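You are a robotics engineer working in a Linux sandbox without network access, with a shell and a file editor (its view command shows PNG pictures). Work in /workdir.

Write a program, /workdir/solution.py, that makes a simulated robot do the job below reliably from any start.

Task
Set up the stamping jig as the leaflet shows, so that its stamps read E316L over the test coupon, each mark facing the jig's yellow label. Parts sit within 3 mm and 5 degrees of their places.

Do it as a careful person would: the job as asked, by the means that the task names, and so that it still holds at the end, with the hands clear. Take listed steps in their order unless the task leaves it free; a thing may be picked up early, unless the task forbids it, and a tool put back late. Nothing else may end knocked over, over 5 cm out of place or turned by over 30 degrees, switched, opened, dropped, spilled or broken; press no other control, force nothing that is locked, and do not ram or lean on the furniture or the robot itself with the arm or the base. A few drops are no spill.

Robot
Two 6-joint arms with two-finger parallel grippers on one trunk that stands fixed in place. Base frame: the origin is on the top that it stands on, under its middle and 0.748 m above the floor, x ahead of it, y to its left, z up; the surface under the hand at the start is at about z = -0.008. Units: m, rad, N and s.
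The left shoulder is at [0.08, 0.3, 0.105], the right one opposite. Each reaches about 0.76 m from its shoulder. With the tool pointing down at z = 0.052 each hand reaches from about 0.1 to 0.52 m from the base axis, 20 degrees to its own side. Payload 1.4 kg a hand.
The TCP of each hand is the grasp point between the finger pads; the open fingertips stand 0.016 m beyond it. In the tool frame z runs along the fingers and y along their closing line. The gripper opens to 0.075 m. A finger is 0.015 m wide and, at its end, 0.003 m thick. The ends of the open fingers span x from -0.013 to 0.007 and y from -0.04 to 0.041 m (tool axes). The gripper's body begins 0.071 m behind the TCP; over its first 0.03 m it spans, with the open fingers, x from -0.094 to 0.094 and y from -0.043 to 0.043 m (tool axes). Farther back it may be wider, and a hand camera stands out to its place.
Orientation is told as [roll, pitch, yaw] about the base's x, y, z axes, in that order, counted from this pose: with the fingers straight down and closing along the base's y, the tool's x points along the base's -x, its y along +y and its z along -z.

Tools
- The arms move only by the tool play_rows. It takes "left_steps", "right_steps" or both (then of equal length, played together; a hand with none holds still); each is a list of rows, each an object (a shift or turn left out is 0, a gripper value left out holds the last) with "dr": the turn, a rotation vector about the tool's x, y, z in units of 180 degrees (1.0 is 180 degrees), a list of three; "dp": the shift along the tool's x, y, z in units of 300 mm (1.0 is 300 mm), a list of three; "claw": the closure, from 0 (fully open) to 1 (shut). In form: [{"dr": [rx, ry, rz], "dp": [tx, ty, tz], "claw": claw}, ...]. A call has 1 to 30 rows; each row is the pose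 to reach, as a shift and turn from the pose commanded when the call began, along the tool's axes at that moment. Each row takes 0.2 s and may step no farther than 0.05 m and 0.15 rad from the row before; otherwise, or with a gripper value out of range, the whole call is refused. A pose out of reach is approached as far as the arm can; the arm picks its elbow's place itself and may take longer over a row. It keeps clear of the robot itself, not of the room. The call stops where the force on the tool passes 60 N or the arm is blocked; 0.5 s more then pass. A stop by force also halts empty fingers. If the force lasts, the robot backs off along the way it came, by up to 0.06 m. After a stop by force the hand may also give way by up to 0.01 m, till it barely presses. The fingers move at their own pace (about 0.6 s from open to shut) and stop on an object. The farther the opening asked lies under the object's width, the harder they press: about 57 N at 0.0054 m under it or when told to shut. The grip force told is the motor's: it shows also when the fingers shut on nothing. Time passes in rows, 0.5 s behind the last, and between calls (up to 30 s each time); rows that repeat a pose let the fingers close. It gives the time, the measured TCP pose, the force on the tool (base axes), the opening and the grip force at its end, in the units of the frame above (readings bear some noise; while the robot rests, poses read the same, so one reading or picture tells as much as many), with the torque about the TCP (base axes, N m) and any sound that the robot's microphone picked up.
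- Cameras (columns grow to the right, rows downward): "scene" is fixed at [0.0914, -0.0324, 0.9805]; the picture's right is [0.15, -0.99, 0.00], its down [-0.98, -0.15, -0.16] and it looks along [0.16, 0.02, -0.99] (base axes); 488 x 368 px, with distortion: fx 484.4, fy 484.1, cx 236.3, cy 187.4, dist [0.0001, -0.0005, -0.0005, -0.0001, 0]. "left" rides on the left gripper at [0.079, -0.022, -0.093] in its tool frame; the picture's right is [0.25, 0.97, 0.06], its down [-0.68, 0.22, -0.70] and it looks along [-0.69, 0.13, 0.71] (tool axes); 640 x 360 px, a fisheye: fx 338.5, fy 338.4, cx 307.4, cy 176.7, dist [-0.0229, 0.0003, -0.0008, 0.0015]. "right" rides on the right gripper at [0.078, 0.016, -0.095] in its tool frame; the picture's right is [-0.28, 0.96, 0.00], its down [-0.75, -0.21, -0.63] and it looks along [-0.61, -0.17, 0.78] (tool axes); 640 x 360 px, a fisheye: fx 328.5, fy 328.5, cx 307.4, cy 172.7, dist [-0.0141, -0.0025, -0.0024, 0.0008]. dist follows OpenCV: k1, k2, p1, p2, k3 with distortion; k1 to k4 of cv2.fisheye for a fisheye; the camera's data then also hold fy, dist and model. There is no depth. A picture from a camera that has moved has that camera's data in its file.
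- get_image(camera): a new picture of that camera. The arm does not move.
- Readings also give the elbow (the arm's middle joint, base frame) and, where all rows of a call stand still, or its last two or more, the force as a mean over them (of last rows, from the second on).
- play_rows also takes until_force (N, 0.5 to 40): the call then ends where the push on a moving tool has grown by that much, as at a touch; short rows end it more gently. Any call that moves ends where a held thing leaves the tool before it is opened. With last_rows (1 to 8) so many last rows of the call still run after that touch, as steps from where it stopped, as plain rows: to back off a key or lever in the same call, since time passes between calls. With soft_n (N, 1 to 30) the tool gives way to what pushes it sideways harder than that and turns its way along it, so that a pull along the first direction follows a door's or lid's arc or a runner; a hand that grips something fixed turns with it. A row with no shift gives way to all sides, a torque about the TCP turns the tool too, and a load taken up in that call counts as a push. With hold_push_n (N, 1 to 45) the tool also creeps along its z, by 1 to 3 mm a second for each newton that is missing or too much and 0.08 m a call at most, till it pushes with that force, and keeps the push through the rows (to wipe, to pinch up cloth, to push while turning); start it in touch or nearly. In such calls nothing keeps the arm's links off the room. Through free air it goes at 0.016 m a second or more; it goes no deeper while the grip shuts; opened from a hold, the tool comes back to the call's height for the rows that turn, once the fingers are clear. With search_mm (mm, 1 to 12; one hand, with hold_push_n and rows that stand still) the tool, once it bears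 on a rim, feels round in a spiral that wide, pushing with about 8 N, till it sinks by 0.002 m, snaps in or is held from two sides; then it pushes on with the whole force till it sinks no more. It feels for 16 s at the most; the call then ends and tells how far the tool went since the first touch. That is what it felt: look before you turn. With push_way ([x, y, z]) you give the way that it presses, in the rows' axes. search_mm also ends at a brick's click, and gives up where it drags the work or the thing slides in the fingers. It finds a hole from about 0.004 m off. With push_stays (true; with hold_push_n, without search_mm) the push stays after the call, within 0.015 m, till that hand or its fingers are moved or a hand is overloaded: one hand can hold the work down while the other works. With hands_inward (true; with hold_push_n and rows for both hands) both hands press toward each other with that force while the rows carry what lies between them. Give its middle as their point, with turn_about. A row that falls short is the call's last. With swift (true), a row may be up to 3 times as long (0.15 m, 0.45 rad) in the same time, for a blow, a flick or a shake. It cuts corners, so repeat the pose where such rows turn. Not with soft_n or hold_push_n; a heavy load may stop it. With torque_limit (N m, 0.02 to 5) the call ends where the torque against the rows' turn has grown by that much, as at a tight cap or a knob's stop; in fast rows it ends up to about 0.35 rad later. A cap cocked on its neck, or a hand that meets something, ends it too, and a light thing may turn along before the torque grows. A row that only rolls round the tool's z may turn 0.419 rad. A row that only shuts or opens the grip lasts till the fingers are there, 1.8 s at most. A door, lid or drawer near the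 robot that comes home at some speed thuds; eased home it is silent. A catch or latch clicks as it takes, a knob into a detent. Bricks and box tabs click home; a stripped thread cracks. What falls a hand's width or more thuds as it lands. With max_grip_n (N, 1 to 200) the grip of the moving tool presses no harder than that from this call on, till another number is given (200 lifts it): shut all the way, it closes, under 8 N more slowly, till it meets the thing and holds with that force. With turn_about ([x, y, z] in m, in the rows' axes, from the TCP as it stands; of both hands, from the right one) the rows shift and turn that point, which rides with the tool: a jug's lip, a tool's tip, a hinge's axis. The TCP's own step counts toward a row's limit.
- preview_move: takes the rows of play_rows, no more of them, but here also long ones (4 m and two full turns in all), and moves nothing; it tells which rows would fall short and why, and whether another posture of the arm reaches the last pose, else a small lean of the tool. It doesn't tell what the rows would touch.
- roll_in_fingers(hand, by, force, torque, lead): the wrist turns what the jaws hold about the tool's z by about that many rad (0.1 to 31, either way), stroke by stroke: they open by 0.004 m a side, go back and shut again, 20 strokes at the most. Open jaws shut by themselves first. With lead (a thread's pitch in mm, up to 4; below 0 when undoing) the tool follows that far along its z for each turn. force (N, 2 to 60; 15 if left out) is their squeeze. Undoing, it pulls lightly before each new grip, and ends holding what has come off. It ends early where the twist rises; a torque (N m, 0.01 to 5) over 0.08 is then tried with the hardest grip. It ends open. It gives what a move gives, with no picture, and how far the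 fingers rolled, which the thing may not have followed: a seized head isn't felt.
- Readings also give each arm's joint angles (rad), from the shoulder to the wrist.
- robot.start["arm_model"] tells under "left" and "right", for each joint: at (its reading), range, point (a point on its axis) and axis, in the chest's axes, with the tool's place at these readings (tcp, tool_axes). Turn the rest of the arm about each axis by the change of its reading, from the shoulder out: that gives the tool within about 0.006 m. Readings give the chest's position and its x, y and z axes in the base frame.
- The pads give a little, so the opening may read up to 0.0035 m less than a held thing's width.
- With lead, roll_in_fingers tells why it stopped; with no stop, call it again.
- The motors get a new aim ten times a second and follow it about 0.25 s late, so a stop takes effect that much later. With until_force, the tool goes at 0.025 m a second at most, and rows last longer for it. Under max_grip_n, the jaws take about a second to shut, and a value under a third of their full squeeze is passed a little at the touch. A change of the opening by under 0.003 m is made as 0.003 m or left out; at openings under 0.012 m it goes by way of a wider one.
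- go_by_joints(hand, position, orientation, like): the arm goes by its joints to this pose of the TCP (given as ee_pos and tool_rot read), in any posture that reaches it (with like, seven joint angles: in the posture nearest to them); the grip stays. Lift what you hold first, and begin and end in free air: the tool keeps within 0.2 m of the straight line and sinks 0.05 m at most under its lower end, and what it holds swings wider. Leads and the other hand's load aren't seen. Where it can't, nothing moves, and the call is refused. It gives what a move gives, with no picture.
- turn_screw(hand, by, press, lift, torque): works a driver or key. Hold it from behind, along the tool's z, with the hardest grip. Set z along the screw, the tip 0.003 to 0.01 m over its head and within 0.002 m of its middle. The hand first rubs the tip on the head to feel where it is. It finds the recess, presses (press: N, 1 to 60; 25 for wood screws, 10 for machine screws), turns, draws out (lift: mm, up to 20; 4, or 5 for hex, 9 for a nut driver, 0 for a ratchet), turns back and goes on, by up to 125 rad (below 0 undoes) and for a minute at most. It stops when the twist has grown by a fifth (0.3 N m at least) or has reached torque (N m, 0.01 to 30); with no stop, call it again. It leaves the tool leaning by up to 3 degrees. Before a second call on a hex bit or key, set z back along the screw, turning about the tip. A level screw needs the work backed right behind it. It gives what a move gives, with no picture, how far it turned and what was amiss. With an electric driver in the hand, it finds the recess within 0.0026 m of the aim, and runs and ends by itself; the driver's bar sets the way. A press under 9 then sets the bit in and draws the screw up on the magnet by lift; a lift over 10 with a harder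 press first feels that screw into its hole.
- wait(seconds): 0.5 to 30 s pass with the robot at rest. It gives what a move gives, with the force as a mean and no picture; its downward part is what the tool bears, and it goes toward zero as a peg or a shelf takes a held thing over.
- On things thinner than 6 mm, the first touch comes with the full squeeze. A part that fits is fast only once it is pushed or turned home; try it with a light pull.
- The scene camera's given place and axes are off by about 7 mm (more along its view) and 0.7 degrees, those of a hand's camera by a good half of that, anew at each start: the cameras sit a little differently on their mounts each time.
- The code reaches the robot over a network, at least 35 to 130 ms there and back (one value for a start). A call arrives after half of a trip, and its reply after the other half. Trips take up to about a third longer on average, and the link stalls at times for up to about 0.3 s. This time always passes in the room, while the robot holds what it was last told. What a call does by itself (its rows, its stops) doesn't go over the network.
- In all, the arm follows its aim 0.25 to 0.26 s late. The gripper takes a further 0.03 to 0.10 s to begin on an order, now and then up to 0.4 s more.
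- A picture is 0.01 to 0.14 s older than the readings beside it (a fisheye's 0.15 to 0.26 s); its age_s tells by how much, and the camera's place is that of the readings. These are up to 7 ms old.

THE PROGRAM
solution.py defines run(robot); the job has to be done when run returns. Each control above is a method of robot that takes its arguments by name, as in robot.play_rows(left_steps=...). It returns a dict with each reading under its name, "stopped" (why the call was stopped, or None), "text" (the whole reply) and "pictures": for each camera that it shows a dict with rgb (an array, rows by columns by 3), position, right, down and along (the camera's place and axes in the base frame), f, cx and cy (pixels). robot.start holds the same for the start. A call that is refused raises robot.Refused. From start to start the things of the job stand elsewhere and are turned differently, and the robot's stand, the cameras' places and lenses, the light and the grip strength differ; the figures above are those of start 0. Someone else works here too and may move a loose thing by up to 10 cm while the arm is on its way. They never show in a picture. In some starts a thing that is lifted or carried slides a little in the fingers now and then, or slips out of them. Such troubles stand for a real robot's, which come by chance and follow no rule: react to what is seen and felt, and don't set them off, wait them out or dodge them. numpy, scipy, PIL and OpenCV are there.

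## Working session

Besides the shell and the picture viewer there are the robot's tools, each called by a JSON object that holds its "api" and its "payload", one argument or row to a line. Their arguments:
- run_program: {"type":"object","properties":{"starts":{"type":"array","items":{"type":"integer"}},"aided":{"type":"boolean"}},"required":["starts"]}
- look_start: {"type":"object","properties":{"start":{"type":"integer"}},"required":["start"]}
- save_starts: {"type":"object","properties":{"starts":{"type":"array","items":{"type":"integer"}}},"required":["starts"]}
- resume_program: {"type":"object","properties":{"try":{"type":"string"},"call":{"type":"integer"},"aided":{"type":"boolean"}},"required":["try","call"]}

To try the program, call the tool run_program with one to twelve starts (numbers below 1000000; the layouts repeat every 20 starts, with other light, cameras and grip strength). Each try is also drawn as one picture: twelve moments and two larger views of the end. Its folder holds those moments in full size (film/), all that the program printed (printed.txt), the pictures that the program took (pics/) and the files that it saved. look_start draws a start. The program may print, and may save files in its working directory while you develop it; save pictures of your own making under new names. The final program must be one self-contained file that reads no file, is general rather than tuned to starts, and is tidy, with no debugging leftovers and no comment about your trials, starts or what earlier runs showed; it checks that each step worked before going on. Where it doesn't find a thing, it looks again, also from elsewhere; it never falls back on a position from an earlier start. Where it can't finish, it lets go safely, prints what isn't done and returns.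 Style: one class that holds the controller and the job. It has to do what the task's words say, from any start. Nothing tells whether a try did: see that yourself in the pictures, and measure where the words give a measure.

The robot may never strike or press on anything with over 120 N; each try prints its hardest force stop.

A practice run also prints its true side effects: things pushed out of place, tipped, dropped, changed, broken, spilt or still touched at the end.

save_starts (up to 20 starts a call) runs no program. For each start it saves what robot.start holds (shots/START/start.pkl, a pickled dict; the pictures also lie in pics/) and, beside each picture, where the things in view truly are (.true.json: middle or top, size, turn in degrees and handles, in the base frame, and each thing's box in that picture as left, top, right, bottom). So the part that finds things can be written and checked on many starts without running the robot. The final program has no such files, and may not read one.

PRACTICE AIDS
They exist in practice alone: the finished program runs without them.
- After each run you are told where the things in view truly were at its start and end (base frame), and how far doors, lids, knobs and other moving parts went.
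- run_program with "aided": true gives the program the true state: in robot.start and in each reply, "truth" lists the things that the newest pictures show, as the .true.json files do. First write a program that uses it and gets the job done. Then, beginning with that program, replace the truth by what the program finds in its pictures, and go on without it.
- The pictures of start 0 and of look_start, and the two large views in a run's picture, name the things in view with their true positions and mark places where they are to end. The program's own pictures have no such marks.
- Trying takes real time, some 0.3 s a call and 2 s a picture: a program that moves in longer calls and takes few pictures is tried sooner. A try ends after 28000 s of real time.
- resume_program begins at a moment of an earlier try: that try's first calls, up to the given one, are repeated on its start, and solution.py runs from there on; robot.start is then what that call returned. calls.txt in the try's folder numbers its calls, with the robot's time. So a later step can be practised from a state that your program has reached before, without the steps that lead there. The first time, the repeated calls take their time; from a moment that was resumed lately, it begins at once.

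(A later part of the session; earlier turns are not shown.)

```bash
cd /workdir && wc -l src/* && cat src/g_job*
```

```text
   119 src/a_geom.py
   177 src/b_shapes.py
   168 src/c_fit.py
   126 src/d_find.py
   117 src/e_marks.py
   130 src/f_arm.py
  1214 src/g_job.py
  2051 total
# ---------------------------------------------------------------- the job

DOWN = frame(axes=np.diag([-1.0, 1.0, -1.0]))   # the tool with its fingers straight down
PAD, FINGERTIP = np.array([0.0, 0.0, 8.0]), np.array([0.0, 0.0, 16.0])
HAND_TIPS = np.vstack([FINGERTIP, hand_corners(0)[0]])   # one of them is the hand's lowest point
CEILING = 145.0   # above the table; nothing in front of the leaflet is as high
FARTHEST = 490.0  # what shows farther ahead is a drawing on the leaflet
AJAR = 34.0       # the fingers' opening when a stamp goes from hand to hand
FOUND = 0.25      # the least score that is believed of a thing found anew,
TRACKED = 0.2     # and of one that is seen where it was expected
PATIENCE = 3600   # seconds,
MOST_STEPS = 90   # and steps, after which the job is given up
# How far to aim against a part's drift, along the tool's x and y, at each try to put it in.
PROBES = np.array([(0, 0), (0.6, 0), (1.2, 0.3), (0, 0.7), (2, 0), (-0.8, 0), (0, -0.7), (0, 1.4),
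                   (-1.6, 0)])


def make_thing(name, form, size, spot=None, socket=None, goal=None):
    """A thing lies loose at a pose, sits in a socket at a seat, or is held by an arm."""
    return Record(name=name, form=form, size=np.array(size), spot=spot, goal=goal, found=False,
                  pose=None, socket=socket, seat=socket and socket.seat, arm=None, held=None,
                  home=None, moves=0, evidence=np.zeros((len(MARKS), 4)), mark=None)


def make_socket(name, holder, place, rim):
    return Record(name=name, holder=holder, seat=level(place), depth=rim - place[2])


def drawback(part, grasp):
    """How far a grasp is off a part's middle, or keeps the other hand from a stamp's head."""
    if part.form is STAMP:
        return abs(grasp[2, 3] - 30) / 10 - 4 * grasp[2, 2]
    return abs(grasp[0, 3]) / 5


def require(condition, trouble):
    """Gives up the current step unless the condition holds."""
    if not condition:
        raise RuntimeError(trouble)


class StampingJigJob:
    """Controls both arms and does the job, looking before and after every step."""

    def __init__(self, robot):
        self.robot = robot
        self.troubles = RuntimeError, ValueError, robot.Refused   # these end a step, not the job
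        self.arms = [make_arm(robot.start, hand) for hand in HANDS]
        self.table, self.scale, self.clock = 0.0, 1.0, 0.0
        self.steps = 0
        self.sightings = []   # for calibration
        self.calibrated = False
        self.jig = make_thing("jig", JIG, (160, 80, PAD_TOP), spot_jig)
        self.block = make_thing("stamp block", BLOCK, (190, 130, BLOCK_TOP), spot_block)
        self.coupon = make_thing("test coupon", COUPON, COUPON_SIZE, spot_coupon,
                                 goal=make_socket("pocket", self.jig, (0, 0, JIG_TOP), PAD_TOP))
        self.bar = make_thing("guide bar", BAR, BAR_SIZE, spot_bar,
                              goal=make_socket("pins", self.jig, (0, 0, PAD_TOP), PIN_TOP))
        self.slots = [make_socket(f"slot {n}", self.block, (*place, SLOT_FLOOR), BLOCK_TOP)
                      for n, place in enumerate(SLOTS)]
        self.holes = [make_socket(f"hole {n}", self.bar, (*place, 0), BAR_SIZE[2])
                      for n, place in enumerate(HOLES)]
        self.stamps = [make_thing(f"stamp from {slot.name}", STAMP, STAMP_SIZE, socket=slot)
                       for slot in self.slots]
        self.things = [self.jig, self.block, self.coupon, self.bar] + self.stamps
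        self.read(robot.start)

    # ------------------------------------------------------------ where things are

    def other(self, arm):
        return next(other for other in self.arms if other is not arm)

    def tool(self, arm):
        return true_tool(arm, arm.angles - arm.slack)

    def pose(self, thing):
        if thing.arm:
            return self.tool(thing.arm) @ thing.held
        if thing.socket:
            return self.pose(thing.socket.holder) @ sized(thing.seat, self.scale)
        return thing.pose

    def pose_in(self, holder, thing):
        if thing is holder:
            return np.eye(4)
        return self.pose_in(holder, thing.socket.holder) @ sized(thing.seat, self.scale)

    def seat_pose(self, socket, quarter=0):
        seat = socket.seat @ level((0, 0, 0), quarter * QUARTER)
        return self.pose(socket.holder) @ sized(seat, self.scale)

    def top_of(self, thing):
        return apply(self.pose(thing), UP * thing.size * self.scale)

    def middle_of(self, thing, pose):
        return apply(pose, UP * thing.size * self.scale / 2)

    def rolled(self, thing, angle):
        """A roll about the thing's x axis through its middle."""
        return about(UP * thing.size * self.scale / 2, (angle, 0, 0))

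    def root(self, thing):
        return self.root(thing.socket.holder) if thing.socket else thing

    def family(self, root):
        return [thing for thing in self.things if self.root(thing) is root]

    def others(self, things):
        names = [thing.name for thing in things]
        return [thing for thing in self.things
                if thing.name not in names and self.root(thing).found]

    def surroundings(self, things, origin=np.eye(4)):
        """All other things as one shape, in the frame with this pose."""
        return joined([placed(thing.form, inv(origin) @ self.pose(thing), self.scale)
                       for thing in self.others(things)] + [shape([], [])])

    def lose(self, part, how):
        """Notes that a part has to be looked for, and gives up the current step."""
        part.pose, part.socket, part.found = self.pose(part), None, False
        part.evidence[:] = 0
        if part.arm:
            self.unload(part.arm)
        raise RuntimeError(f"the {part.name} {how}")

    def free_sockets(self, part):
        if part.form is not STAMP:
            return [part.goal]
        taken = [stamp.socket.name for stamp in self.stamps if stamp.socket and stamp is not part]
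        return [socket for socket in self.slots + self.holes
                if socket.name not in taken and self.root(socket.holder).found]

    # ------------------------------------------------------------ moving

    def read(self, reply):
        """Takes in the readings; gives up the current step if a held part is gone."""
        self.clock = reply["clock"]
        for arm in self.arms:
            angles = np.array(reply[f"{arm.hand}_joint angles"])[JOINTS]
            arm.slack = np.clip(arm.slack + angles - arm.angles, -BACKLASH, BACKLASH)
            arm.angles, arm.opening = angles, reply[f"{arm.hand}_opening"] * 1000
        for arm in self.arms:
            if arm.load and (arm.opening < 5 or "left the tool" in (reply["stopped"] or "")):
                self.lose(arm.load, "has slipped out of the fingers")

    def play(self, arm, aims, claw=None, **options):
        """Plays joint aims as rows; False if they were not played to their end."""
        for first in range(0, len(aims), 30):
            batch = np.clip(aims[first:first + 30], *(arm.limits + [0.005, -0.005]).T)
            rows = rows_to(arm, batch, claw)
            reply = self.robot.play_rows(**{f"{arm.hand}_steps": rows}, **options)
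            arm.aim, angles = batch[-1], np.array(reply[f"{arm.hand}_joint angles"])[JOINTS]
            stopped = (reply["stopped"] or "as far as the arm can" in reply["text"]
                       or abs(angles - arm.aim).max() > 0.25)
            if stopped:
                arm.aim, arm.aim_known = angles, False
            self.read(reply)
            if stopped:
                return False
        return True

    def recover(self, arm):
        """Gets clear after a stop, and makes the command that rows count from known again."""
        if not self.follow(arm, self.way_up(arm, arm.angles)):
            for aside in (0, 40, -40):
                tool = self.tool(arm)
                if self.follow(arm, self.line(arm, tool, frame((40, aside, 10)) @ tool)):
                    break
        tool = read_tool(arm, arm.aim)
        orientation = Rotation.from_matrix((tool @ DOWN)[:3, :3]).as_euler("xyz")
        with contextlib.suppress(self.robot.Refused):
            self.read(self.robot.go_by_joints(
                hand=arm.hand, position=(tool[:3, 3] / 1000).tolist(),
                orientation=orientation.tolist(), like=np.insert(arm.aim, 2, 0).tolist()))
            arm.aim_known = True

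    def follow(self, arm, path, pace=0.09, **options):
        """Goes through joint readings, aiming ahead of them by friction and droop."""
        aims, last = [arm.aim], arm.angles
        for goal in path:
            arm.lead = np.clip(arm.lead + 2 * (goal - last), -arm.friction, arm.friction)
            aim, last = goal + arm.lead + arm.droop, goal
            count = math.ceil(abs(aim - aims[-1]) @ [1, 1, 1, 1, 1, 0.7] / pace + 1e-6)
            aims.extend(np.linspace(aims[-1], aim, count + 1)[1:])
        return self.play(arm, aims[1:] + aims[-1:], **options)

    def arrive(self, arm, path, pace=0.09):
        """Follows a path through free air, and learns the droop from where the arm stops."""
        arrived = self.follow(arm, path, pace)
        if arrived:
            arm.droop = np.clip(arm.droop + 0.4 * (path[-1] - arm.angles), -0.03, 0.03)
        return arrived

    def line(self, arm, start, end):
        """Joint readings along a straight way of the tool."""
        step = untwist(inv(start) @ end)
        shares = np.linspace(0, 1, math.ceil(norm(step[:3]) / 6 + 1.01))[1:]
        return [angles_for(arm, start @ twist(step * share)) for share in shares]

    def glide(self, arm, tool):
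        require(self.arrive(arm, self.line(arm, self.tool(arm), tool), pace=0.05),
                f"the {arm.hand} arm was stopped")

    def grip(self, arm, opening, force=200):
        self.play(arm, [arm.aim] * 2, claw=1 - min(opening / WIDE_OPEN, 1), max_grip_n=force)

    def lowest(self, arm, tool):
        points = list(HAND_TIPS)
        if arm.load:
            points.extend(apply(arm.load.held, outline(arm.load.form) * self.scale))
        return apply(tool, points)[:, 2].min()

    def climb(self, arm, angles, height):
        """The way up by this height: straight, or from the shoulder where the wrist can't."""
        path, count = [angles], math.ceil(height / 12)
        for _ in range(count):
            tool = true_tool(arm, path[-1])
            higher = angles_for(arm, lifted(tool, height / count))
            if leeway(arm, higher) < 0.04:
                reach = max(norm((tool[:3, 3] - arm.points[0])[:2]) - 20, 100)
                higher = path[-1] - np.eye(6)[1] * height / count / reach
            path.append(higher)
        return path

    def way_up(self, arm, angles):
        missing = self.table + CEILING - self.lowest(arm, true_tool(arm, angles))
        return self.climb(arm, angles, missing)

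    def way_out(self, arm, angles):
        """Up above everything and, from between the shoulders, forward."""
        path = self.way_up(arm, angles)
        tool = true_tool(arm, path[-1])
        if tool[0, 3] < 140 and abs(tool[1, 3]) < abs(arm.points[0, 1]):
            forward = self.line(arm, tool, frame((160 - tool[0, 3], 0, 0)) @ tool)[::3]
            path.extend(itertools.takewhile(lambda angles: leeway(arm, angles) > 0.04, forward))
        return path

    def route(self, arm, tool):
        """Up, across above everything, and down to a pose."""
        up, down = self.way_out(arm, arm.angles), self.way_out(arm, angles_for(arm, tool))
        across = [self.way_up(arm, angles)[-1] for angles in np.linspace(up[-1], down[-1], 7)[1:-1]]
        return up + across + down[-1:] * 2 + down[::-1]

    def travel(self, arm, tool):
        arm.parked = False
        if not arm.aim_known:
            self.recover(arm)
        return self.arrive(arm, self.route(arm, tool))

    def has_free_way(self, arm, tool):
        """Parks the other arm, and asks whether this one would meet the robot on its route."""
        self.park(self.other(arm))
        if not arm.aim_known:
            self.recover(arm)
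        route = np.array(self.route(arm, tool))
        rows = rows_to(arm, route[np.linspace(0, len(route) - 1, 30).astype(int)])
        return "would meet" not in self.robot.preview_move(**{f"{arm.hand}_steps": rows})["text"]

    def reach(self, arm, tool):
        require(self.travel(arm, tool), f"the {arm.hand} arm was stopped")

    def park(self, arm):
        if not arm.parked:
            side = np.sign(arm.points[0, 1])
            place = np.r_[arm.points[0, :2] + [160, 105 * side], self.table + CEILING + 20]
            tool = level(place, 0.55 * side) @ DOWN @ about(PAD, (0, -0.2, 0))
            arm.parked = self.travel(arm, tool)

    def freedom(self, arm, tool):
        """The joints' leeway at a pose; none where the mast or the arm itself is in the way."""
        angles, camera = angles_for(arm, tool), (tool @ arm.mount)[:3, 3]
        upper_arm = apply(link_moves(arm.screws, angles - SQUARE_POSTURE)[1],
                          np.linspace(arm.points[1], arm.points[2], 9))
        clear = (norm(camera[:2]) > 85 and norm(upper_arm - camera).min() > 80
                 and not any(is_near(tool, barred, 15, 12) for barred in arm.barred))
        return leeway(arm, angles) if clear else -1.0

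    def keeps_back(self, tool):
        """Whether the hand stays out of the space behind the work, where the leaflet leans."""
        ahead, _, height = apply(tool, HAND_TIPS).T
        return (ahead < 370 + 0.5 * (height - self.table)).all()

    def settle(self, arm, goal, carried, tolerance):
        """Nudges as few joints as will do till a frame that the tool carries is at the goal.

        The joints stick and then jump, so each one that moves adds an error of its own.
        """
        def error(change):
            tool = true_tool(arm, arm.angles - arm.slack + change)
            return untwist(inv(goal) @ tool @ carried) / (tolerance * np.repeat([1, DEG], 3))

        urge = np.zeros(6)
        for nudges in range(20):
            miss = error(0)
            if abs(miss).max() < 1 + nudges / 24:
                return
            require(nudges < 5 or norm((miss * tolerance)[:3]) < 6,
                    f"something is in the way of the {arm.hand} hand")
            slopes = (error(np.eye(6) * 1e-4) - miss).T / 1e-4
            options = []
            for used in itertools.product((0, 1), repeat=6):
                moves = np.linalg.lstsq(slopes * used, -miss, rcond=None)[0] * used
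                scatter = slopes * np.maximum(SCATTER, 0.003 - abs(moves)) * used
                options.append((norm(miss + slopes @ moves) ** 2 + (scatter ** 2).sum(), moves))
            moves = min(options[1:], key=lambda option: option[0])[1]
            moves /= max(1, abs(moves).sum() / 0.05)
< truncated lines 315-907 >
...so much, and lifts them clear."""
        part, tool = arm.load, self.tool(arm)
        opening = self.free_opening(self.width(part, inv(part.held)), tool, self.obstacles(part))
        self.unload(arm)
        self.grip(arm, max(opening, arm.opening + 4))
        path = self.line(arm, tool, tool @ frame(-back * UP)) if back else [arm.angles]
        self.follow(arm, path[:-1] + self.climb(arm, path[-1], 45), pace=0.05)
        self.grip(arm, WIDE_OPEN)

    def straddle(self, arm, part, grasp):
        """Brings the fingers down beside a part; closer beside it if they land on something."""
        tool = self.pose(part) @ grasp
        for _ in range(2):
            with contextlib.suppress(RuntimeError):
                self.settle(arm, tool, np.eye(4), (1.5, 0.8, 1.2, 0.8, 1.5, 1.2))
            short = np.clip((self.tool(arm) - tool)[2, 3], 0, self.bite(part, grasp))
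            require(arm.aim_known and is_near(self.tool(arm), lifted(tool, short), 5, 8),
                    f"the fingers did not get to the {part.name}")
            if short < 3:
                break
            self.grip(arm, self.width(part, grasp) + 1)

    def pick(self, part, arm, grasp):
        def tool(height=0.0):
            return lifted(self.pose(part) @ grasp, height)

        view = self.look_at(arm, self.top_of(part), yaw_of(tool() @ DOWN))
        shown = self.see(view, part, widely=True)
        self.grip(arm, self.free_opening(self.width(part, grasp), tool(), self.obstacles(part)))
        self.reach(arm, tool(self.bite(part, grasp) + 24))
        if not (self.see(self.take_view(arm), part, widely=True) or shown):
            self.root(part).found = False
            self.lose(part, "does not show in its place")
        self.settle(arm, tool(self.bite(part, grasp) + 18), np.eye(4), (2, 1.5, 4, 1.5, 2, 1.5))
        self.glide(arm, tool(1))
        self.see(self.take_view(arm), part)
        opening = arm.opening
        self.straddle(arm, part, grasp)
        axis = self.pose(part)[:3, 2]
        way = (axis if axis[2] > 0.8 else UP) * (part.socket.depth + 12 if part.socket else 25)
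        self.grip(arm, 0)
        if not self.has_width(arm, part, grasp):
            self.grip(arm, opening)
            self.lose(part, "was missed")
        part.pose, part.socket = self.pose(part), None
        if part.home is None:
            part.home = part.pose
        self.load(arm, part, part.pose)
        self.glide(arm, frame(way) @ self.tool(arm))
        self.see_load(self.take_view(arm), arm)

    def hand_over(self, giver):
        """Passes a stamp that is held askew to the other hand, if possible by its head."""
        stamp, taker = giver.load, self.other(giver)
        stamp.evidence[:] = 0   # it is to be stood somewhere and taken anew
        meeting = self.plan_meeting(giver, taker)
        if not meeting:
            self.put_back(giver)
            raise RuntimeError(f"the other hand can't take the {stamp.name}")
        self.park(taker)
        self.grip(taker, AJAR)
        taker.barred.append(meeting.pose @ meeting.grasp)   # unless it works
        self.reach(giver, meeting.pose @ inv(stamp.held))
        self.reach(taker, meeting.pose @ meeting.grasp @ frame(-70 * UP))
        try:
            self.take_over(giver, taker, meeting.grasp)
            taker.barred.pop()
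        finally:
            empty = giver if taker.load else taker
            self.glide(empty, self.tool(empty) @ frame(-60 * UP))
            self.park(empty)
        self.see_load(self.take_view(taker), taker)

    def take_over(self, giver, taker, grasp):
        stamp = giver.load
        pose = self.pose(stamp)
        for back, unsure in ((56, 9), (30, 2.5), (0, 1.5)):
            self.glide(taker, pose @ grasp @ frame(-back * UP))
            view = self.take_view(taker)
            other_hand = hand_solids(giver.opening, 1.5) @ stamp.held @ inv(pose) @ view.camera
            view.screens = np.concatenate([view.screens, other_hand])
            fit = self.fit(view, [stamp], pose, spread(unsure, unsure / 4, grasp[:3, 3]),
                           least=0.14 if back else TRACKED, reach=int(4 * unsure), tries=6,
                           variants=[np.r_[step, 0, 0, 0] * unsure
                                     for step in itertools.product((-1, 0, 1), repeat=3)])
            require(fit or not back, f"the {stamp.name} does not show in the other hand")
            pose = fit.pose if fit else pose
            if back == 30 and grasp[2, 2] < -0.8 and is_blank(view, fit.seen, self.scale):
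                stamp.held = stamp.held @ sized(END_OVER_END, self.scale)
                raise RuntimeError(f"the {stamp.name} is held the other way round")
        self.settle(taker, pose @ grasp, np.eye(4), (1.5, 0.8, 1.5, 1.2, 2, 1.5))
        self.grip(taker, 0)
        if not self.has_width(taker, stamp, grasp):
            self.grip(taker, AJAR)
            raise RuntimeError(f"the fingers did not close on the {stamp.name}")
        self.unload(giver)
        self.load(taker, stamp, pose)
        self.grip(giver, AJAR)

    def lower(self, arm, height):
        """Down by this height; first by the shoulder alone, which keeps the tool over its spot."""
        tool = self.tool(arm)
        reach = norm((tool[:3, 3] - arm.points[0])[:2]) - 20
        dips = [arm.angles + np.eye(6)[1] * dip / reach for dip in (2, 4, 6, 6)]
        arm.lead = np.zeros(6)
        line = self.line(arm, lifted(tool, -6), lifted(tool, -height))
        self.follow(arm, dips + [angles + arm.slack for angles in line], pace=0.035)

    def insert(self, part, socket):
        """Lines the held part up over the socket and lowers it, until it goes in."""
        arm, rim = part.arm, socket.depth * self.scale
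        tolerance = np.array([0.45, 0.45, 1.2] + ([1.2, 1.2, 1.5] if part.form is STAMP
                                                  else [1.3, 0.7, 0.3]))

        def measure(widely=False):
            view = self.take_view(arm)
            self.see(view, socket.holder, widely)
            self.see_load(view, arm)

        def above(aside, height):
            shift = self.tool(arm)[:3, :2] @ aside * [1, 1, 0]
            return frame(shift) @ self.seat_pose(socket) @ frame(UP * (rim + height))

        def is_down():
            return (inv(self.seat_pose(socket)) @ self.pose(part))[2, 3] < max(0.4 * rim, rim - 7)

        drift = np.zeros(2)
        for probe in PROBES:
            aside = -np.sign(drift) * probe
            self.glide(arm, above(aside, 4) @ inv(part.held))
            for _ in range(4):
                self.settle(arm, above(aside, 3), part.held, tolerance)
                measure()
                miss = untwist(inv(above(aside, 3)) @ self.pose(part)) / np.repeat([1, DEG], 3)
                if (abs(miss) < 1.5 * tolerance).all():
                    break
            before = self.pose(part)
            self.lower(arm, rim + 4)
            drift += (self.pose(part) - before)[:2, 3] @ self.tool(arm)[:2, :2]
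            if is_down():
                self.see_load(self.take_view(arm), arm)
                if is_down():
                    return True
            self.glide(arm, lifted(self.tool(arm), (above(aside, 12) - self.pose(part))[2, 3]))
            measure(widely=True)
        return False

    def put(self, part, socket, quarter):
        arm = part.arm
        part.held = part.held @ level((0, 0, 0), -quarter * QUARTER)
        part.pose = part.pose @ level((0, 0, 0), -quarter * QUARTER)
        part.evidence = np.roll(part.evidence, quarter, 1)

        def mouth(height=0.0):
            return self.seat_pose(socket) @ frame(UP * (socket.depth * self.scale + height))

        def measure(view):
            self.see(view, socket.holder, widely=True)
            require(self.see_load(view, arm) or self.see_load(view, arm, swing=60),
                    f"the {part.name} does not show in the fingers")

        measure(self.look_at(arm, mouth()[:3, 3], yaw_of(mouth() @ inv(part.held) @ DOWN)))
        gaps = [(self.seat_pose(socket) - self.pose(stamp))[:3, 3]
                for stamp in self.others([part]) if stamp.form is STAMP]
        aside = sum((0.5 * gap for gap in gaps if norm(gap) < 30), np.zeros(3))
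        self.reach(arm, frame(aside) @ mouth(14) @ inv(part.held))
        measure(self.take_view(arm))
        require(self.insert(part, socket), f"the {part.name} did not go in")
        self.let_go(arm)
        part.socket, part.seat = socket, socket.seat
        self.check_seat(arm, part)

    def check_seat(self, arm, part):
        """Makes sure that a part sits right down in its socket."""
        from_elsewhere = self.look_around(arm, self.top_of(part))
        for view in itertools.chain([self.take_view(arm)], from_elsewhere):
            self.see(view, part.socket.holder)
            if self.see_seated(view, part, maybe_high=True) and self.sits(part):
                return
        if self.sits(part):   # no view showed it at all
            self.lose(part, "does not show in its place")
        raise RuntimeError(f"the {part.name} does not sit in its place")

    def sits(self, part):
        slack = 20 if part.socket.holder is self.block else 5
        return is_near(part.socket.seat, part.seat, 3, slack)

    def lay_down(self, arm):
        """Lays the coupon or the bar where it first lay, to be taken anew.

        One that is held on its side is set on an edge, leaning so that it comes to lie flat.
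        Failing that, and for a stamp, it goes back to where it was taken.
        """
        part, grasp = arm.load, inv(arm.load.held)
        tipped, points = abs(grasp[2, 1]) > 0.7, self.obstacles(part)
        rolls = np.array([-132, -48, 48, 132] if tipped else [0]) * DEG
        poses = [lifted(part.home, 8 * tipped) @ level((0, 0, 0), yaw) @ self.rolled(part, roll)
                 for yaw, roll in grid((0, math.pi), rolls)]
        costs = [self.strain(arm, part, grasp, pose, points) for pose in poses]
        pose = part.pose
        if part.form is not STAMP and min(costs) < math.inf:
            pose, part.pose = poses[np.argmin(costs)], part.home
        self.travel(arm, lifted(pose @ grasp, 20))
        self.lower(arm, 20)
        self.let_go(arm, back=30)
        part.found = False

    def put_back(self, arm):
        """Stands a held stamp in a free socket, or else lays down what is held."""
        if move := self.plan(arm.load, to_rest=True):
            with contextlib.suppress(RuntimeError):
                self.put(arm.load, move.socket, move.quarter)
        if arm.load:
            self.lay_down(arm)

    # ------------------------------------------------------------ the steps

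    def is_in_place(self, part):
        return part.socket is part.goal and self.sits(part) and 0 in self.goal_quarters(part)

    def prepare(self):
        """Finds the jig and the stamps, and calibrates cameras and arms on the way."""
        for arm in self.arms:
            measured = self.measure_mount(arm, arm.lens)
            self.park(arm)
            if not measured:
                self.measure_mount(arm, self.take_picture(arm.hand))
        left, right = self.arms
        self.locate(self.jig)
        self.survey(left, self.jig, (-70, -20, 30, 80))
        self.survey(right, self.jig)
        for swings in ((-70, 0, 70), (-35, 35), (-100, 100)):
            self.locate(self.block)
            self.survey(right, self.block, swings)
            if self.identify_stamps():
                self.calibrated = True
                return
        raise RuntimeError("the stamps could not be read")

    def inspect(self, stamps):
        """Looks at standing stamps from several sides and reads which way their marks face."""
        point = np.mean([self.top_of(stamp) for stamp in stamps], 0)
        read = set()
        for view in self.look_around(self.nearest_arm(point), point):
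            self.see(view, stamps[0].socket.holder)
            read.update(stamp.name for stamp in stamps if self.read_stamp(view, stamp))
        for stamp in stamps:
            if stamp.name not in read:
                self.lose(stamp, "does not show in its place")

    def advance(self, part):
        """Does the next thing that brings a part nearer to its place."""
        needed = self.jig, self.root(self.bar), self.block, self.root(part)
        if missing := [thing for thing in needed if not thing.found]:
            self.locate(missing[0])
        elif part.socket and not self.goal_quarters(part):
            self.inspect([part])
        elif move := self.choose_move(part):
            move.arm.mishaps.append(move.tool)
            if part.arm:
                self.put(part, move.socket, move.quarter)
            else:
                self.pick(part, move.arm, move.grasp)
            move.arm.mishaps.pop()
        elif part.arm and part.form is not STAMP:
            self.lay_down(part.arm)
        elif any(arm.mishaps for arm in self.arms):
            for arm in self.arms:
                arm.mishaps.clear()
        elif part.arm:
            self.hand_over(part.arm)
        else:
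            self.lose(self.root(part), "lies where no hand can work")

    def attempt(self, step, *arguments):
        """Tries a step, as long as there is hope; False if it was given up."""
        self.steps += 1
        require(self.steps < MOST_STEPS and self.clock < PATIENCE, "too many tries went wrong")
        try:
            step(*arguments)
        except self.troubles as trouble:
            print(f"Trying again: {trouble}.")
            return False
        return True

    def set_parts(self, parts):
        """Brings the parts to their places, starting over on each step that goes wrong."""
        while waiting := [part for part in parts if not self.is_in_place(part)]:
            self.attempt(self.advance, min(waiting, key=self.turn_in_row))

    def finish(self):
        """Puts down whatever is still held, clears the hands and tells what is not done."""
        for arm in sorted(self.arms, key=lambda arm: not arm.load):
            for step in [self.put_back] * bool(arm.load) + [self.park]:
                with contextlib.suppress(*self.troubles):
                    step(arm)
        for part in self.things:
            if part.goal and not self.is_in_place(part):
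                print(f"Not done: the {part.name} is not in its place.")

    def run(self):
        try:
            while not self.calibrated:
                self.attempt(self.prepare)
            stamps = [stamp for stamp in self.stamps if stamp.goal]
            for parts in ([self.coupon], [self.bar], stamps):
                self.set_parts(parts)
            while not (self.attempt(self.inspect, stamps) and all(map(self.is_in_place, stamps))):
                self.set_parts(stamps)
        except self.troubles as trouble:
            print(f"The jig is not set up: {trouble}.")
        self.finish()


def run(robot):
    StampingJigJob(robot).run()
```

```bash
cd /workdir && sed -n 315,620p src/g_job.py
```

```text
            arm.droop = arm.droop + 0.15 * short
            arm.friction = np.clip(arm.friction + 0.08 * short * ways, FRICTION / 2, FRICTION * 2)

    # ------------------------------------------------------------ looking

    def take_picture(self, camera):
        return self.robot.get_image(camera=camera)["pictures"][camera]

    def take_view(self, arm):
        view = make_view(self.take_picture(arm.hand), self.tool(arm) @ arm.mount)
        view.hand, view.screens = arm.hand, hand_solids(arm.opening, 1.5)[1:] @ arm.mount
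        return view

    def look_pose(self, arm, point, yaw, used):
        """A pose above everything from which the point shows under the fingers, beside a load.

        Where the arm can't do that, it aims a little nearer to the middle of its reach.
        The camera keeps away from the places that were used before.
        """
        eye = arm.mount[:3, 3]
        ray = FINGERTIP + [12, math.copysign(30, eye[1]) if arm.load else 0, 0] - eye
        outward = (point - arm.points[0]) * [1, 1, 0]
        way = outward / norm(outward)
        turns = sorted(grid(range(-180, 180, 15), range(-28, 45, 4)),
                       key=lambda pair: abs(pair[0]) + max(2 * pair[1], -4 * pair[1]))
        for share, (swing, lean) in itertools.product((0, 0.2, 0.4), turns):
            axes = turn(np.cross(way, UP) * lean * DEG) @ turn(UP * (yaw + swing * DEG))
            tool = frame(point + share * (300 * way - outward), axes) @ DOWN @ frame(-eye)
            missing = self.table + CEILING - self.lowest(arm, tool)
            tool = tool @ frame(ray * missing / (tool[2, :3] @ ray))
            camera = tool @ arm.mount
            if (all(norm(camera[:3, 3] - other) > 60 for other in used) and self.keeps_back(tool)
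                    and in_picture(arm.lens, project(arm.lens, apply(inv(camera), point)), 55)
                    and self.freedom(arm, tool) > 0.05 and self.has_free_way(arm, tool)):
                return tool
        return None

    def look_at(self, arm, point, yaw, used=()):
        """Moves so that the camera sees the point, and gives the view; None if it can't."""
        tool = self.look_pose(arm, point, yaw, used)
        if tool is None or not self.travel(arm, tool):
            return None
        if not arm.load and arm.opening < WIDE_OPEN - 5:
            self.grip(arm, WIDE_OPEN)
        return self.take_view(arm)

    def look_around(self, arm, point, swings=(-70, 0, 70)):
        """Views of a point from several sides, one after the other."""
        bearing, used = math.atan2(*(point - arm.points[0])[1::-1]), []
        for swing in swings:
            if view := self.look_at(arm, point, bearing + swing * DEG, used):
                used.append(view.camera[:3, 3])
                yield view

    def nearest_arm(self, point):
        return min(self.arms, key=lambda arm: (not arm.load, norm(point - arm.points[0])))

    # ------------------------------------------------------------ measuring

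    def measure_mount(self, arm, picture):
        told = inv(read_tool(arm, arm.angles)) @ told_camera(picture)
        fit = fit_mount(picture, arm.opening, told)
        arm.mount = inv(fit.seen) if fit else told
        return fit and fit.score > 0.4

    def screens(self, view, things):
        """The solids that may hide these things, in the camera's frame; a load with a margin."""
        return np.concatenate([view.screens] + [
            placed(other.form, inv(view.camera) @ self.pose(other), self.scale).solids
            - [0, 0, 0, 0.8 if other.arm else 0] for other in self.others(things)])

    def fit(self, view, things, pose, prior, least=TRACKED, **search):
        """Fits the things as one shape, with the first of them near this pose."""
        form = joined([placed(thing.form, self.pose_in(things[0], thing), self.scale)
                       for thing in things])
        fit = match(view, form, pose, prior, self.screens(view, things), **search)
        return fit if fit and fit.score > least else None

    def has_colours(self, view, thing, fit):
        """False if the view shows that the thing's warm and grey points are not so."""
        family = self.family(thing)
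        screens = np.concatenate([self.screens(view, family)] + [
            placed(part.form, fit.seen @ self.pose_in(thing, part), self.scale).solids
            for part in family if part is not thing]) - [0, 0, 0, 3]
        seen = [colours_at(view, apply(fit.seen, points * self.scale), screens) + 10
                for points in (thing.form.warms, thing.form.greys)]
        if min(map(len, seen)) < 5:
            return True
        warm, grey = (np.median(rgb[:, 0] / rgb[:, 2]) for rgb in seen)
        return warm > 1.1 * grey

    def guesses(self, view, thing):
        """Poses of a loose thing that its colours suggest."""
        foot = self.table + (12 if thing.goal else 0)
        poses = [pose for pose in thing.spot(view, foot, self.scale) if pose[0, 3] < FARTHEST]
        if thing is self.jig or thing.pose is None:
            return poses
        return [pose if pose[:, 0] @ thing.pose[:, 0] > 0 else pose @ HALF_TURN for pose in poses]

    def recognise(self, view, thing, within=None):
        """The best fit of a loose thing in the view, within this distance of where it was."""
        def widely(pose):
            eye = apply(inv(pose), view.camera[:3, 3])
            variants = [np.r_[eye * nearer, 0, pitch * DEG, yaw * DEG]
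                        for nearer in (-0.1, -0.05, 0, 0.05, 0.1) for yaw in (-8, -4, 0, 4, 8)
                        for pitch in ((-14, -7, 0, 7, 14) if thing.goal else (0,))]
            prior = spread(18, (3, 8 if thing.goal else 3, 8))
            return self.fit(view, family, pose, prior, reach=WIDEST_REACH, variants=variants)

        def is_plausible(fit):
            on_table = level(np.r_[fit.pose[:2, 3], self.table], yaw_of(fit.pose))
            return (fit.score > FOUND and fit.pose[0, 3] < FARTHEST
                    and self.has_colours(view, thing, fit)
                    and (thing.goal or not self.calibrated or is_near(fit.pose, on_table, 16, 4.5))
                    and (within is None or is_near(fit.pose, thing.pose, within, 100)))

        family, poses = self.family(thing), self.guesses(view, thing)
        if thing.pose is not None:
            poses = [pose for pose in [thing.pose] + poses
                     if within is None or is_near(pose, thing.pose, within, 181)]
        if thing is self.bar and within is None:   # it may have fallen on its side
            roll = self.rolled(thing, QUARTER)
            poses += [pose @ (roll if pose[2, 2] > 0.7 else inv(roll)) for pose in poses]
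        fits = [widely(pose) for pose in poses]
        if any(fits):
            twins = [best_of(fits).pose @ sized(twin, self.scale) for twin in thing.form.twins]
            fits += [self.fit(view, family, pose, spread(4, 2)) for pose in twins]
        return best_of(fit for fit in fits if fit and is_plausible(fit))

    def track(self, view, thing, least=TRACKED):
        """Fits a loose thing near where it was; the jig and the block stand level."""
        expected = thing.pose if thing.goal else level(thing.pose[:3, 3], yaw_of(thing.pose))
        tilt = 1.5 if thing.goal else 0.5
        variants = [np.r_[0, 0, z, 0, 0, yaw * DEG] for z in (-4, 0, 4) for yaw in (-2, 0, 2)]
        return self.fit(view, self.family(thing), expected, spread((5, 5, 3), (tilt, tilt, 2)),
                        least, reach=20, variants=variants)

    def see_loose(self, view, thing, widely):
        """Measures a loose thing; gives up the current step if it has been moved."""
        fit = self.track(view, thing)
        if fit and thing is self.coupon and not self.has_colours(view, thing, fit):
            fit = None
        if widely or not fit:
            elsewhere = self.recognise(view, thing, within=140)
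            if elsewhere and (not fit or elsewhere.score > fit.score + 0.05):
                fit = best_of([fit, elsewhere])
        thing.found = bool(fit) and is_near(thing.pose, fit.pose, 15, 12)
        if fit:
            thing.pose = fit.pose
        require(thing.found, f"the {thing.name} is not where it was")

    def see_seated(self, view, part, maybe_high=False):
        """Measures how a part sits in its socket: right down, or maybe caught higher up."""
        if part.socket.holder is self.block:
            place, angle = (0.9, 0.9, 6 if maybe_high else 0.7), (2, 2, 4)
        elif part.form is STAMP:
            place, angle = (0.4, 0.4, 6 if maybe_high else 0.7), (0.7, 0.7, 1.5)
        elif maybe_high:
            place, angle = (1.5, 1, 5), (5 if part.form is COUPON else 1, 4, 1)
        else:
            place, angle = (0.4, 0.4, 0.3), (0.2, 0.2, 0.3)
        nominal = self.seat_pose(part.socket)
        fit = self.fit(view, [part], nominal, spread(place, angle), reach=16 if maybe_high else 8,
                       variants=[untwist(inv(nominal) @ self.pose(part))])
        if fit:
            part.seat = sized(inv(self.pose(part.socket.holder)) @ fit.pose, 1 / self.scale)
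        return fit

    def see(self, view, thing, widely=False):
        """Measures a thing, and first what it sits in; False if it does not show in there."""
        require(view, f"the {thing.name} can't be looked at")
        if thing.socket:
            self.see(view, thing.socket.holder, widely)
            return bool(self.see_seated(view, thing, maybe_high=not self.sits(thing)))
        if thing.form is STAMP:
            thing.pose = self.fit_fallen([view], thing, thing.pose, (2, 1)).pose
        else:
            self.see_loose(view, thing, widely)
        return True

    def see_load(self, view, arm, swing=12):
        """Measures how the held part lies in the fingers; it may have slid, or swung so far."""
        part, pose = arm.load, self.pose(arm.load)
        lean = math.atan2(*-self.tool(arm)[2, :3:2])
        plumb = inv(part.held) @ frame(PAD, turn([0, lean, 0]))   # between the pads, z downward
        pivot = plumb[:3, 3], plumb[:3, :3]
        angles = np.arange(-swing, swing + 1, 4) * DEG
        slides = [untwist(plumb @ frame((x, 0, z), turn([0, angle, 0])) @ inv(plumb))
                  for x, z, angle in grid((-4, 0, 4), range(-4, 29, 4), angles)]
        firm = self.fit(view, [part], pose, spread((1, 0.4, 1), (0.5, 0.7, 0.5), *pivot), reach=6)
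        slid = self.fit(view, [part], pose, spread((4, 0.5, 12), (0.7, swing / 2, 0.7), *pivot),
                        reach=6, variants=slides, tries=6)
        fit = slid if slid and (not firm or slid.score > firm.score + 0.06) else firm
        if fit:
            part.held = arm.mount @ fit.seen
        return fit

    def read_stamp(self, view, stamp):
        """Adds what the stamp's top shows to the evidence of its mark; False if it is hidden."""
        fit = self.see_seated(view, stamp)
        if not fit:
            return False
        rim = apply(fit.seen, np.array(square(0, 0, STAMP_SIZE[2], 5))[:, 0] * self.scale)
        if len(colours_at(view, rim, self.screens(view, [stamp]))) < len(rim):
            return False
        area = cv2.contourArea(project(view.picture, rim).astype(np.float32))
        stamp.evidence += area * read_mark(view, fit.seen, self.scale)
        return True

    # ------------------------------------------------------------ finding

    def scene_guesses(self, thing):
        """Places that the scene camera suggests, now and as things stood at first."""
        for arm in self.arms:
            self.park(arm)
        pictures = self.take_picture("scene"), self.robot.start["pictures"]["scene"]
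        guesses = [self.guesses(make_view(picture, told_camera(picture)), thing)
                   for picture in pictures]
        poses = itertools.chain(*itertools.zip_longest(*guesses))
        return [pose[:2, 3] for pose in poses if pose is not None]

    def places_to_look(self, thing):
        """Where the thing was last, then what the scene camera suggests, then all the bench."""
        hints = [hint.pose[:2, 3] for hint in [thing] + [self.bar] * (thing is self.coupon)
                 if hint.pose is not None]
        yield from hints
        if thing.spot:
            yield from self.scene_guesses(thing)
        yield from sorted(grid((190, 330), (0, 150, 300, -150, -300)),
                          key=lambda place: sum(norm(hint - place) for hint in hints))

    def locate(self, thing):
        """Looks for a loose thing in one place after the other."""
        find = self.find_stamp if thing.form is STAMP else self.find_at
        visited = []
        for place in self.places_to_look(thing):
            place = np.r_[place, self.table + 25]
            if all(norm(place - other) > 50 for other in visited):
                visited.append(place)
                thing.found = find(self.nearest_arm(place), place, thing)
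                if thing.found:
                    return
        self.jig.found = self.block.found = False   # it may have gone along with one of them
        raise RuntimeError(f"the {thing.name} was not found")

    def find_at(self, arm, place, thing):
        """Looks for a thing around a place, and believes it when two views agree."""
        poses = []
        for swing in (0, 40, -40):
            view = next(self.look_around(arm, place, [swing]), None)
            fit = view and self.recognise(view, thing)
            if fit:
                thing.pose = fit.pose
                if any(is_near(pose, fit.pose, 15 if self.sightings else 50, 12) for pose in poses):
                    return True
                place = self.top_of(thing)
                poses.append(fit.pose)
            elif swing and not poses:
                break
        return False

    def fit_fallen(self, views, stamp, pose, deviations):
        """Fits a loose stamp to one view after the other; the second round gives the merit."""
        middle = UP * stamp.size * self.scale / 2
        prior, scores = spread(*deviations, middle), []
        for view in views * 2:
            fit = self.fit(view, [stamp], pose, prior, reach=10)
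            scores.append(fit.score if fit else 0.1)
            if fit:
                pose = fit.pose
                prior = inv(inv(prior + fit.firmness) + inv(spread(2.5, (1, 1, 0.2), middle)))
        return Record(pose=pose, merit=np.mean(scores[len(views):]))

    def caught_poses(self, views, screens, socket):
        """The poses of a stamp in a socket, upright or jammed, that best match the views' edges."""
        form = placed(STAMP, scale=self.scale)

        def caught(lean):
            depth = min(socket.depth, 180 / max(*np.abs(lean), 1))
            seat = frame(UP * socket.depth, turn(np.r_[lean, 0] * DEG)) @ frame(-UP * depth)
            return self.seat_pose(socket) @ sized(seat, self.scale)

        def votes(pose):
            return sum(score for view, solids in zip(views, screens) for score, _ in
                       likely_shifts(view, form, inv(view.camera) @ pose, solids, 4)[:1])

        leans = range(-45, 46, 5) if socket.holder is self.block else (-25, -15, 0, 15, 25)
        return [caught((0, 0))] + sorted(map(caught, grid(leans, leans)), key=votes)[-2:]

    def clearances(self, stamp, pose):
        """How near each half of a stamp's axis comes to the table or to any other thing."""
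        axis = pose @ np.array([(0, 0, z * self.scale, 1) for z in np.linspace(4, 76, 14)]).T
        gaps = (self.surroundings([stamp]).solids @ axis).max(1)
        return np.vstack([gaps, axis[2] - self.table]).min(0).reshape(2, -1).min(1)

    def recognise_stamp(self, views, stamp, place):
        """The stamp's likeliest pose near a place: in a free socket, lying or leaning."""
        screens = [self.screens(view, [stamp]) for view in views]
        paint = list(MARKS.values())[stamp.mark][0]
        fits = [self.fit_fallen(views, stamp, pose, (2, (3, 3, 4)))
                for socket in self.free_sockets(stamp)
                if norm(self.seat_pose(socket)[:2, 3] - place[:2]) < 110
                for pose in self.caught_poses(views, screens, socket)]
        caught = len(fits)
        for pose in spot_stamp(views, screens, paint, np.r_[place[:2], self.table], self.scale):
            if abs(pose[2, 2]) > 0.25:
```

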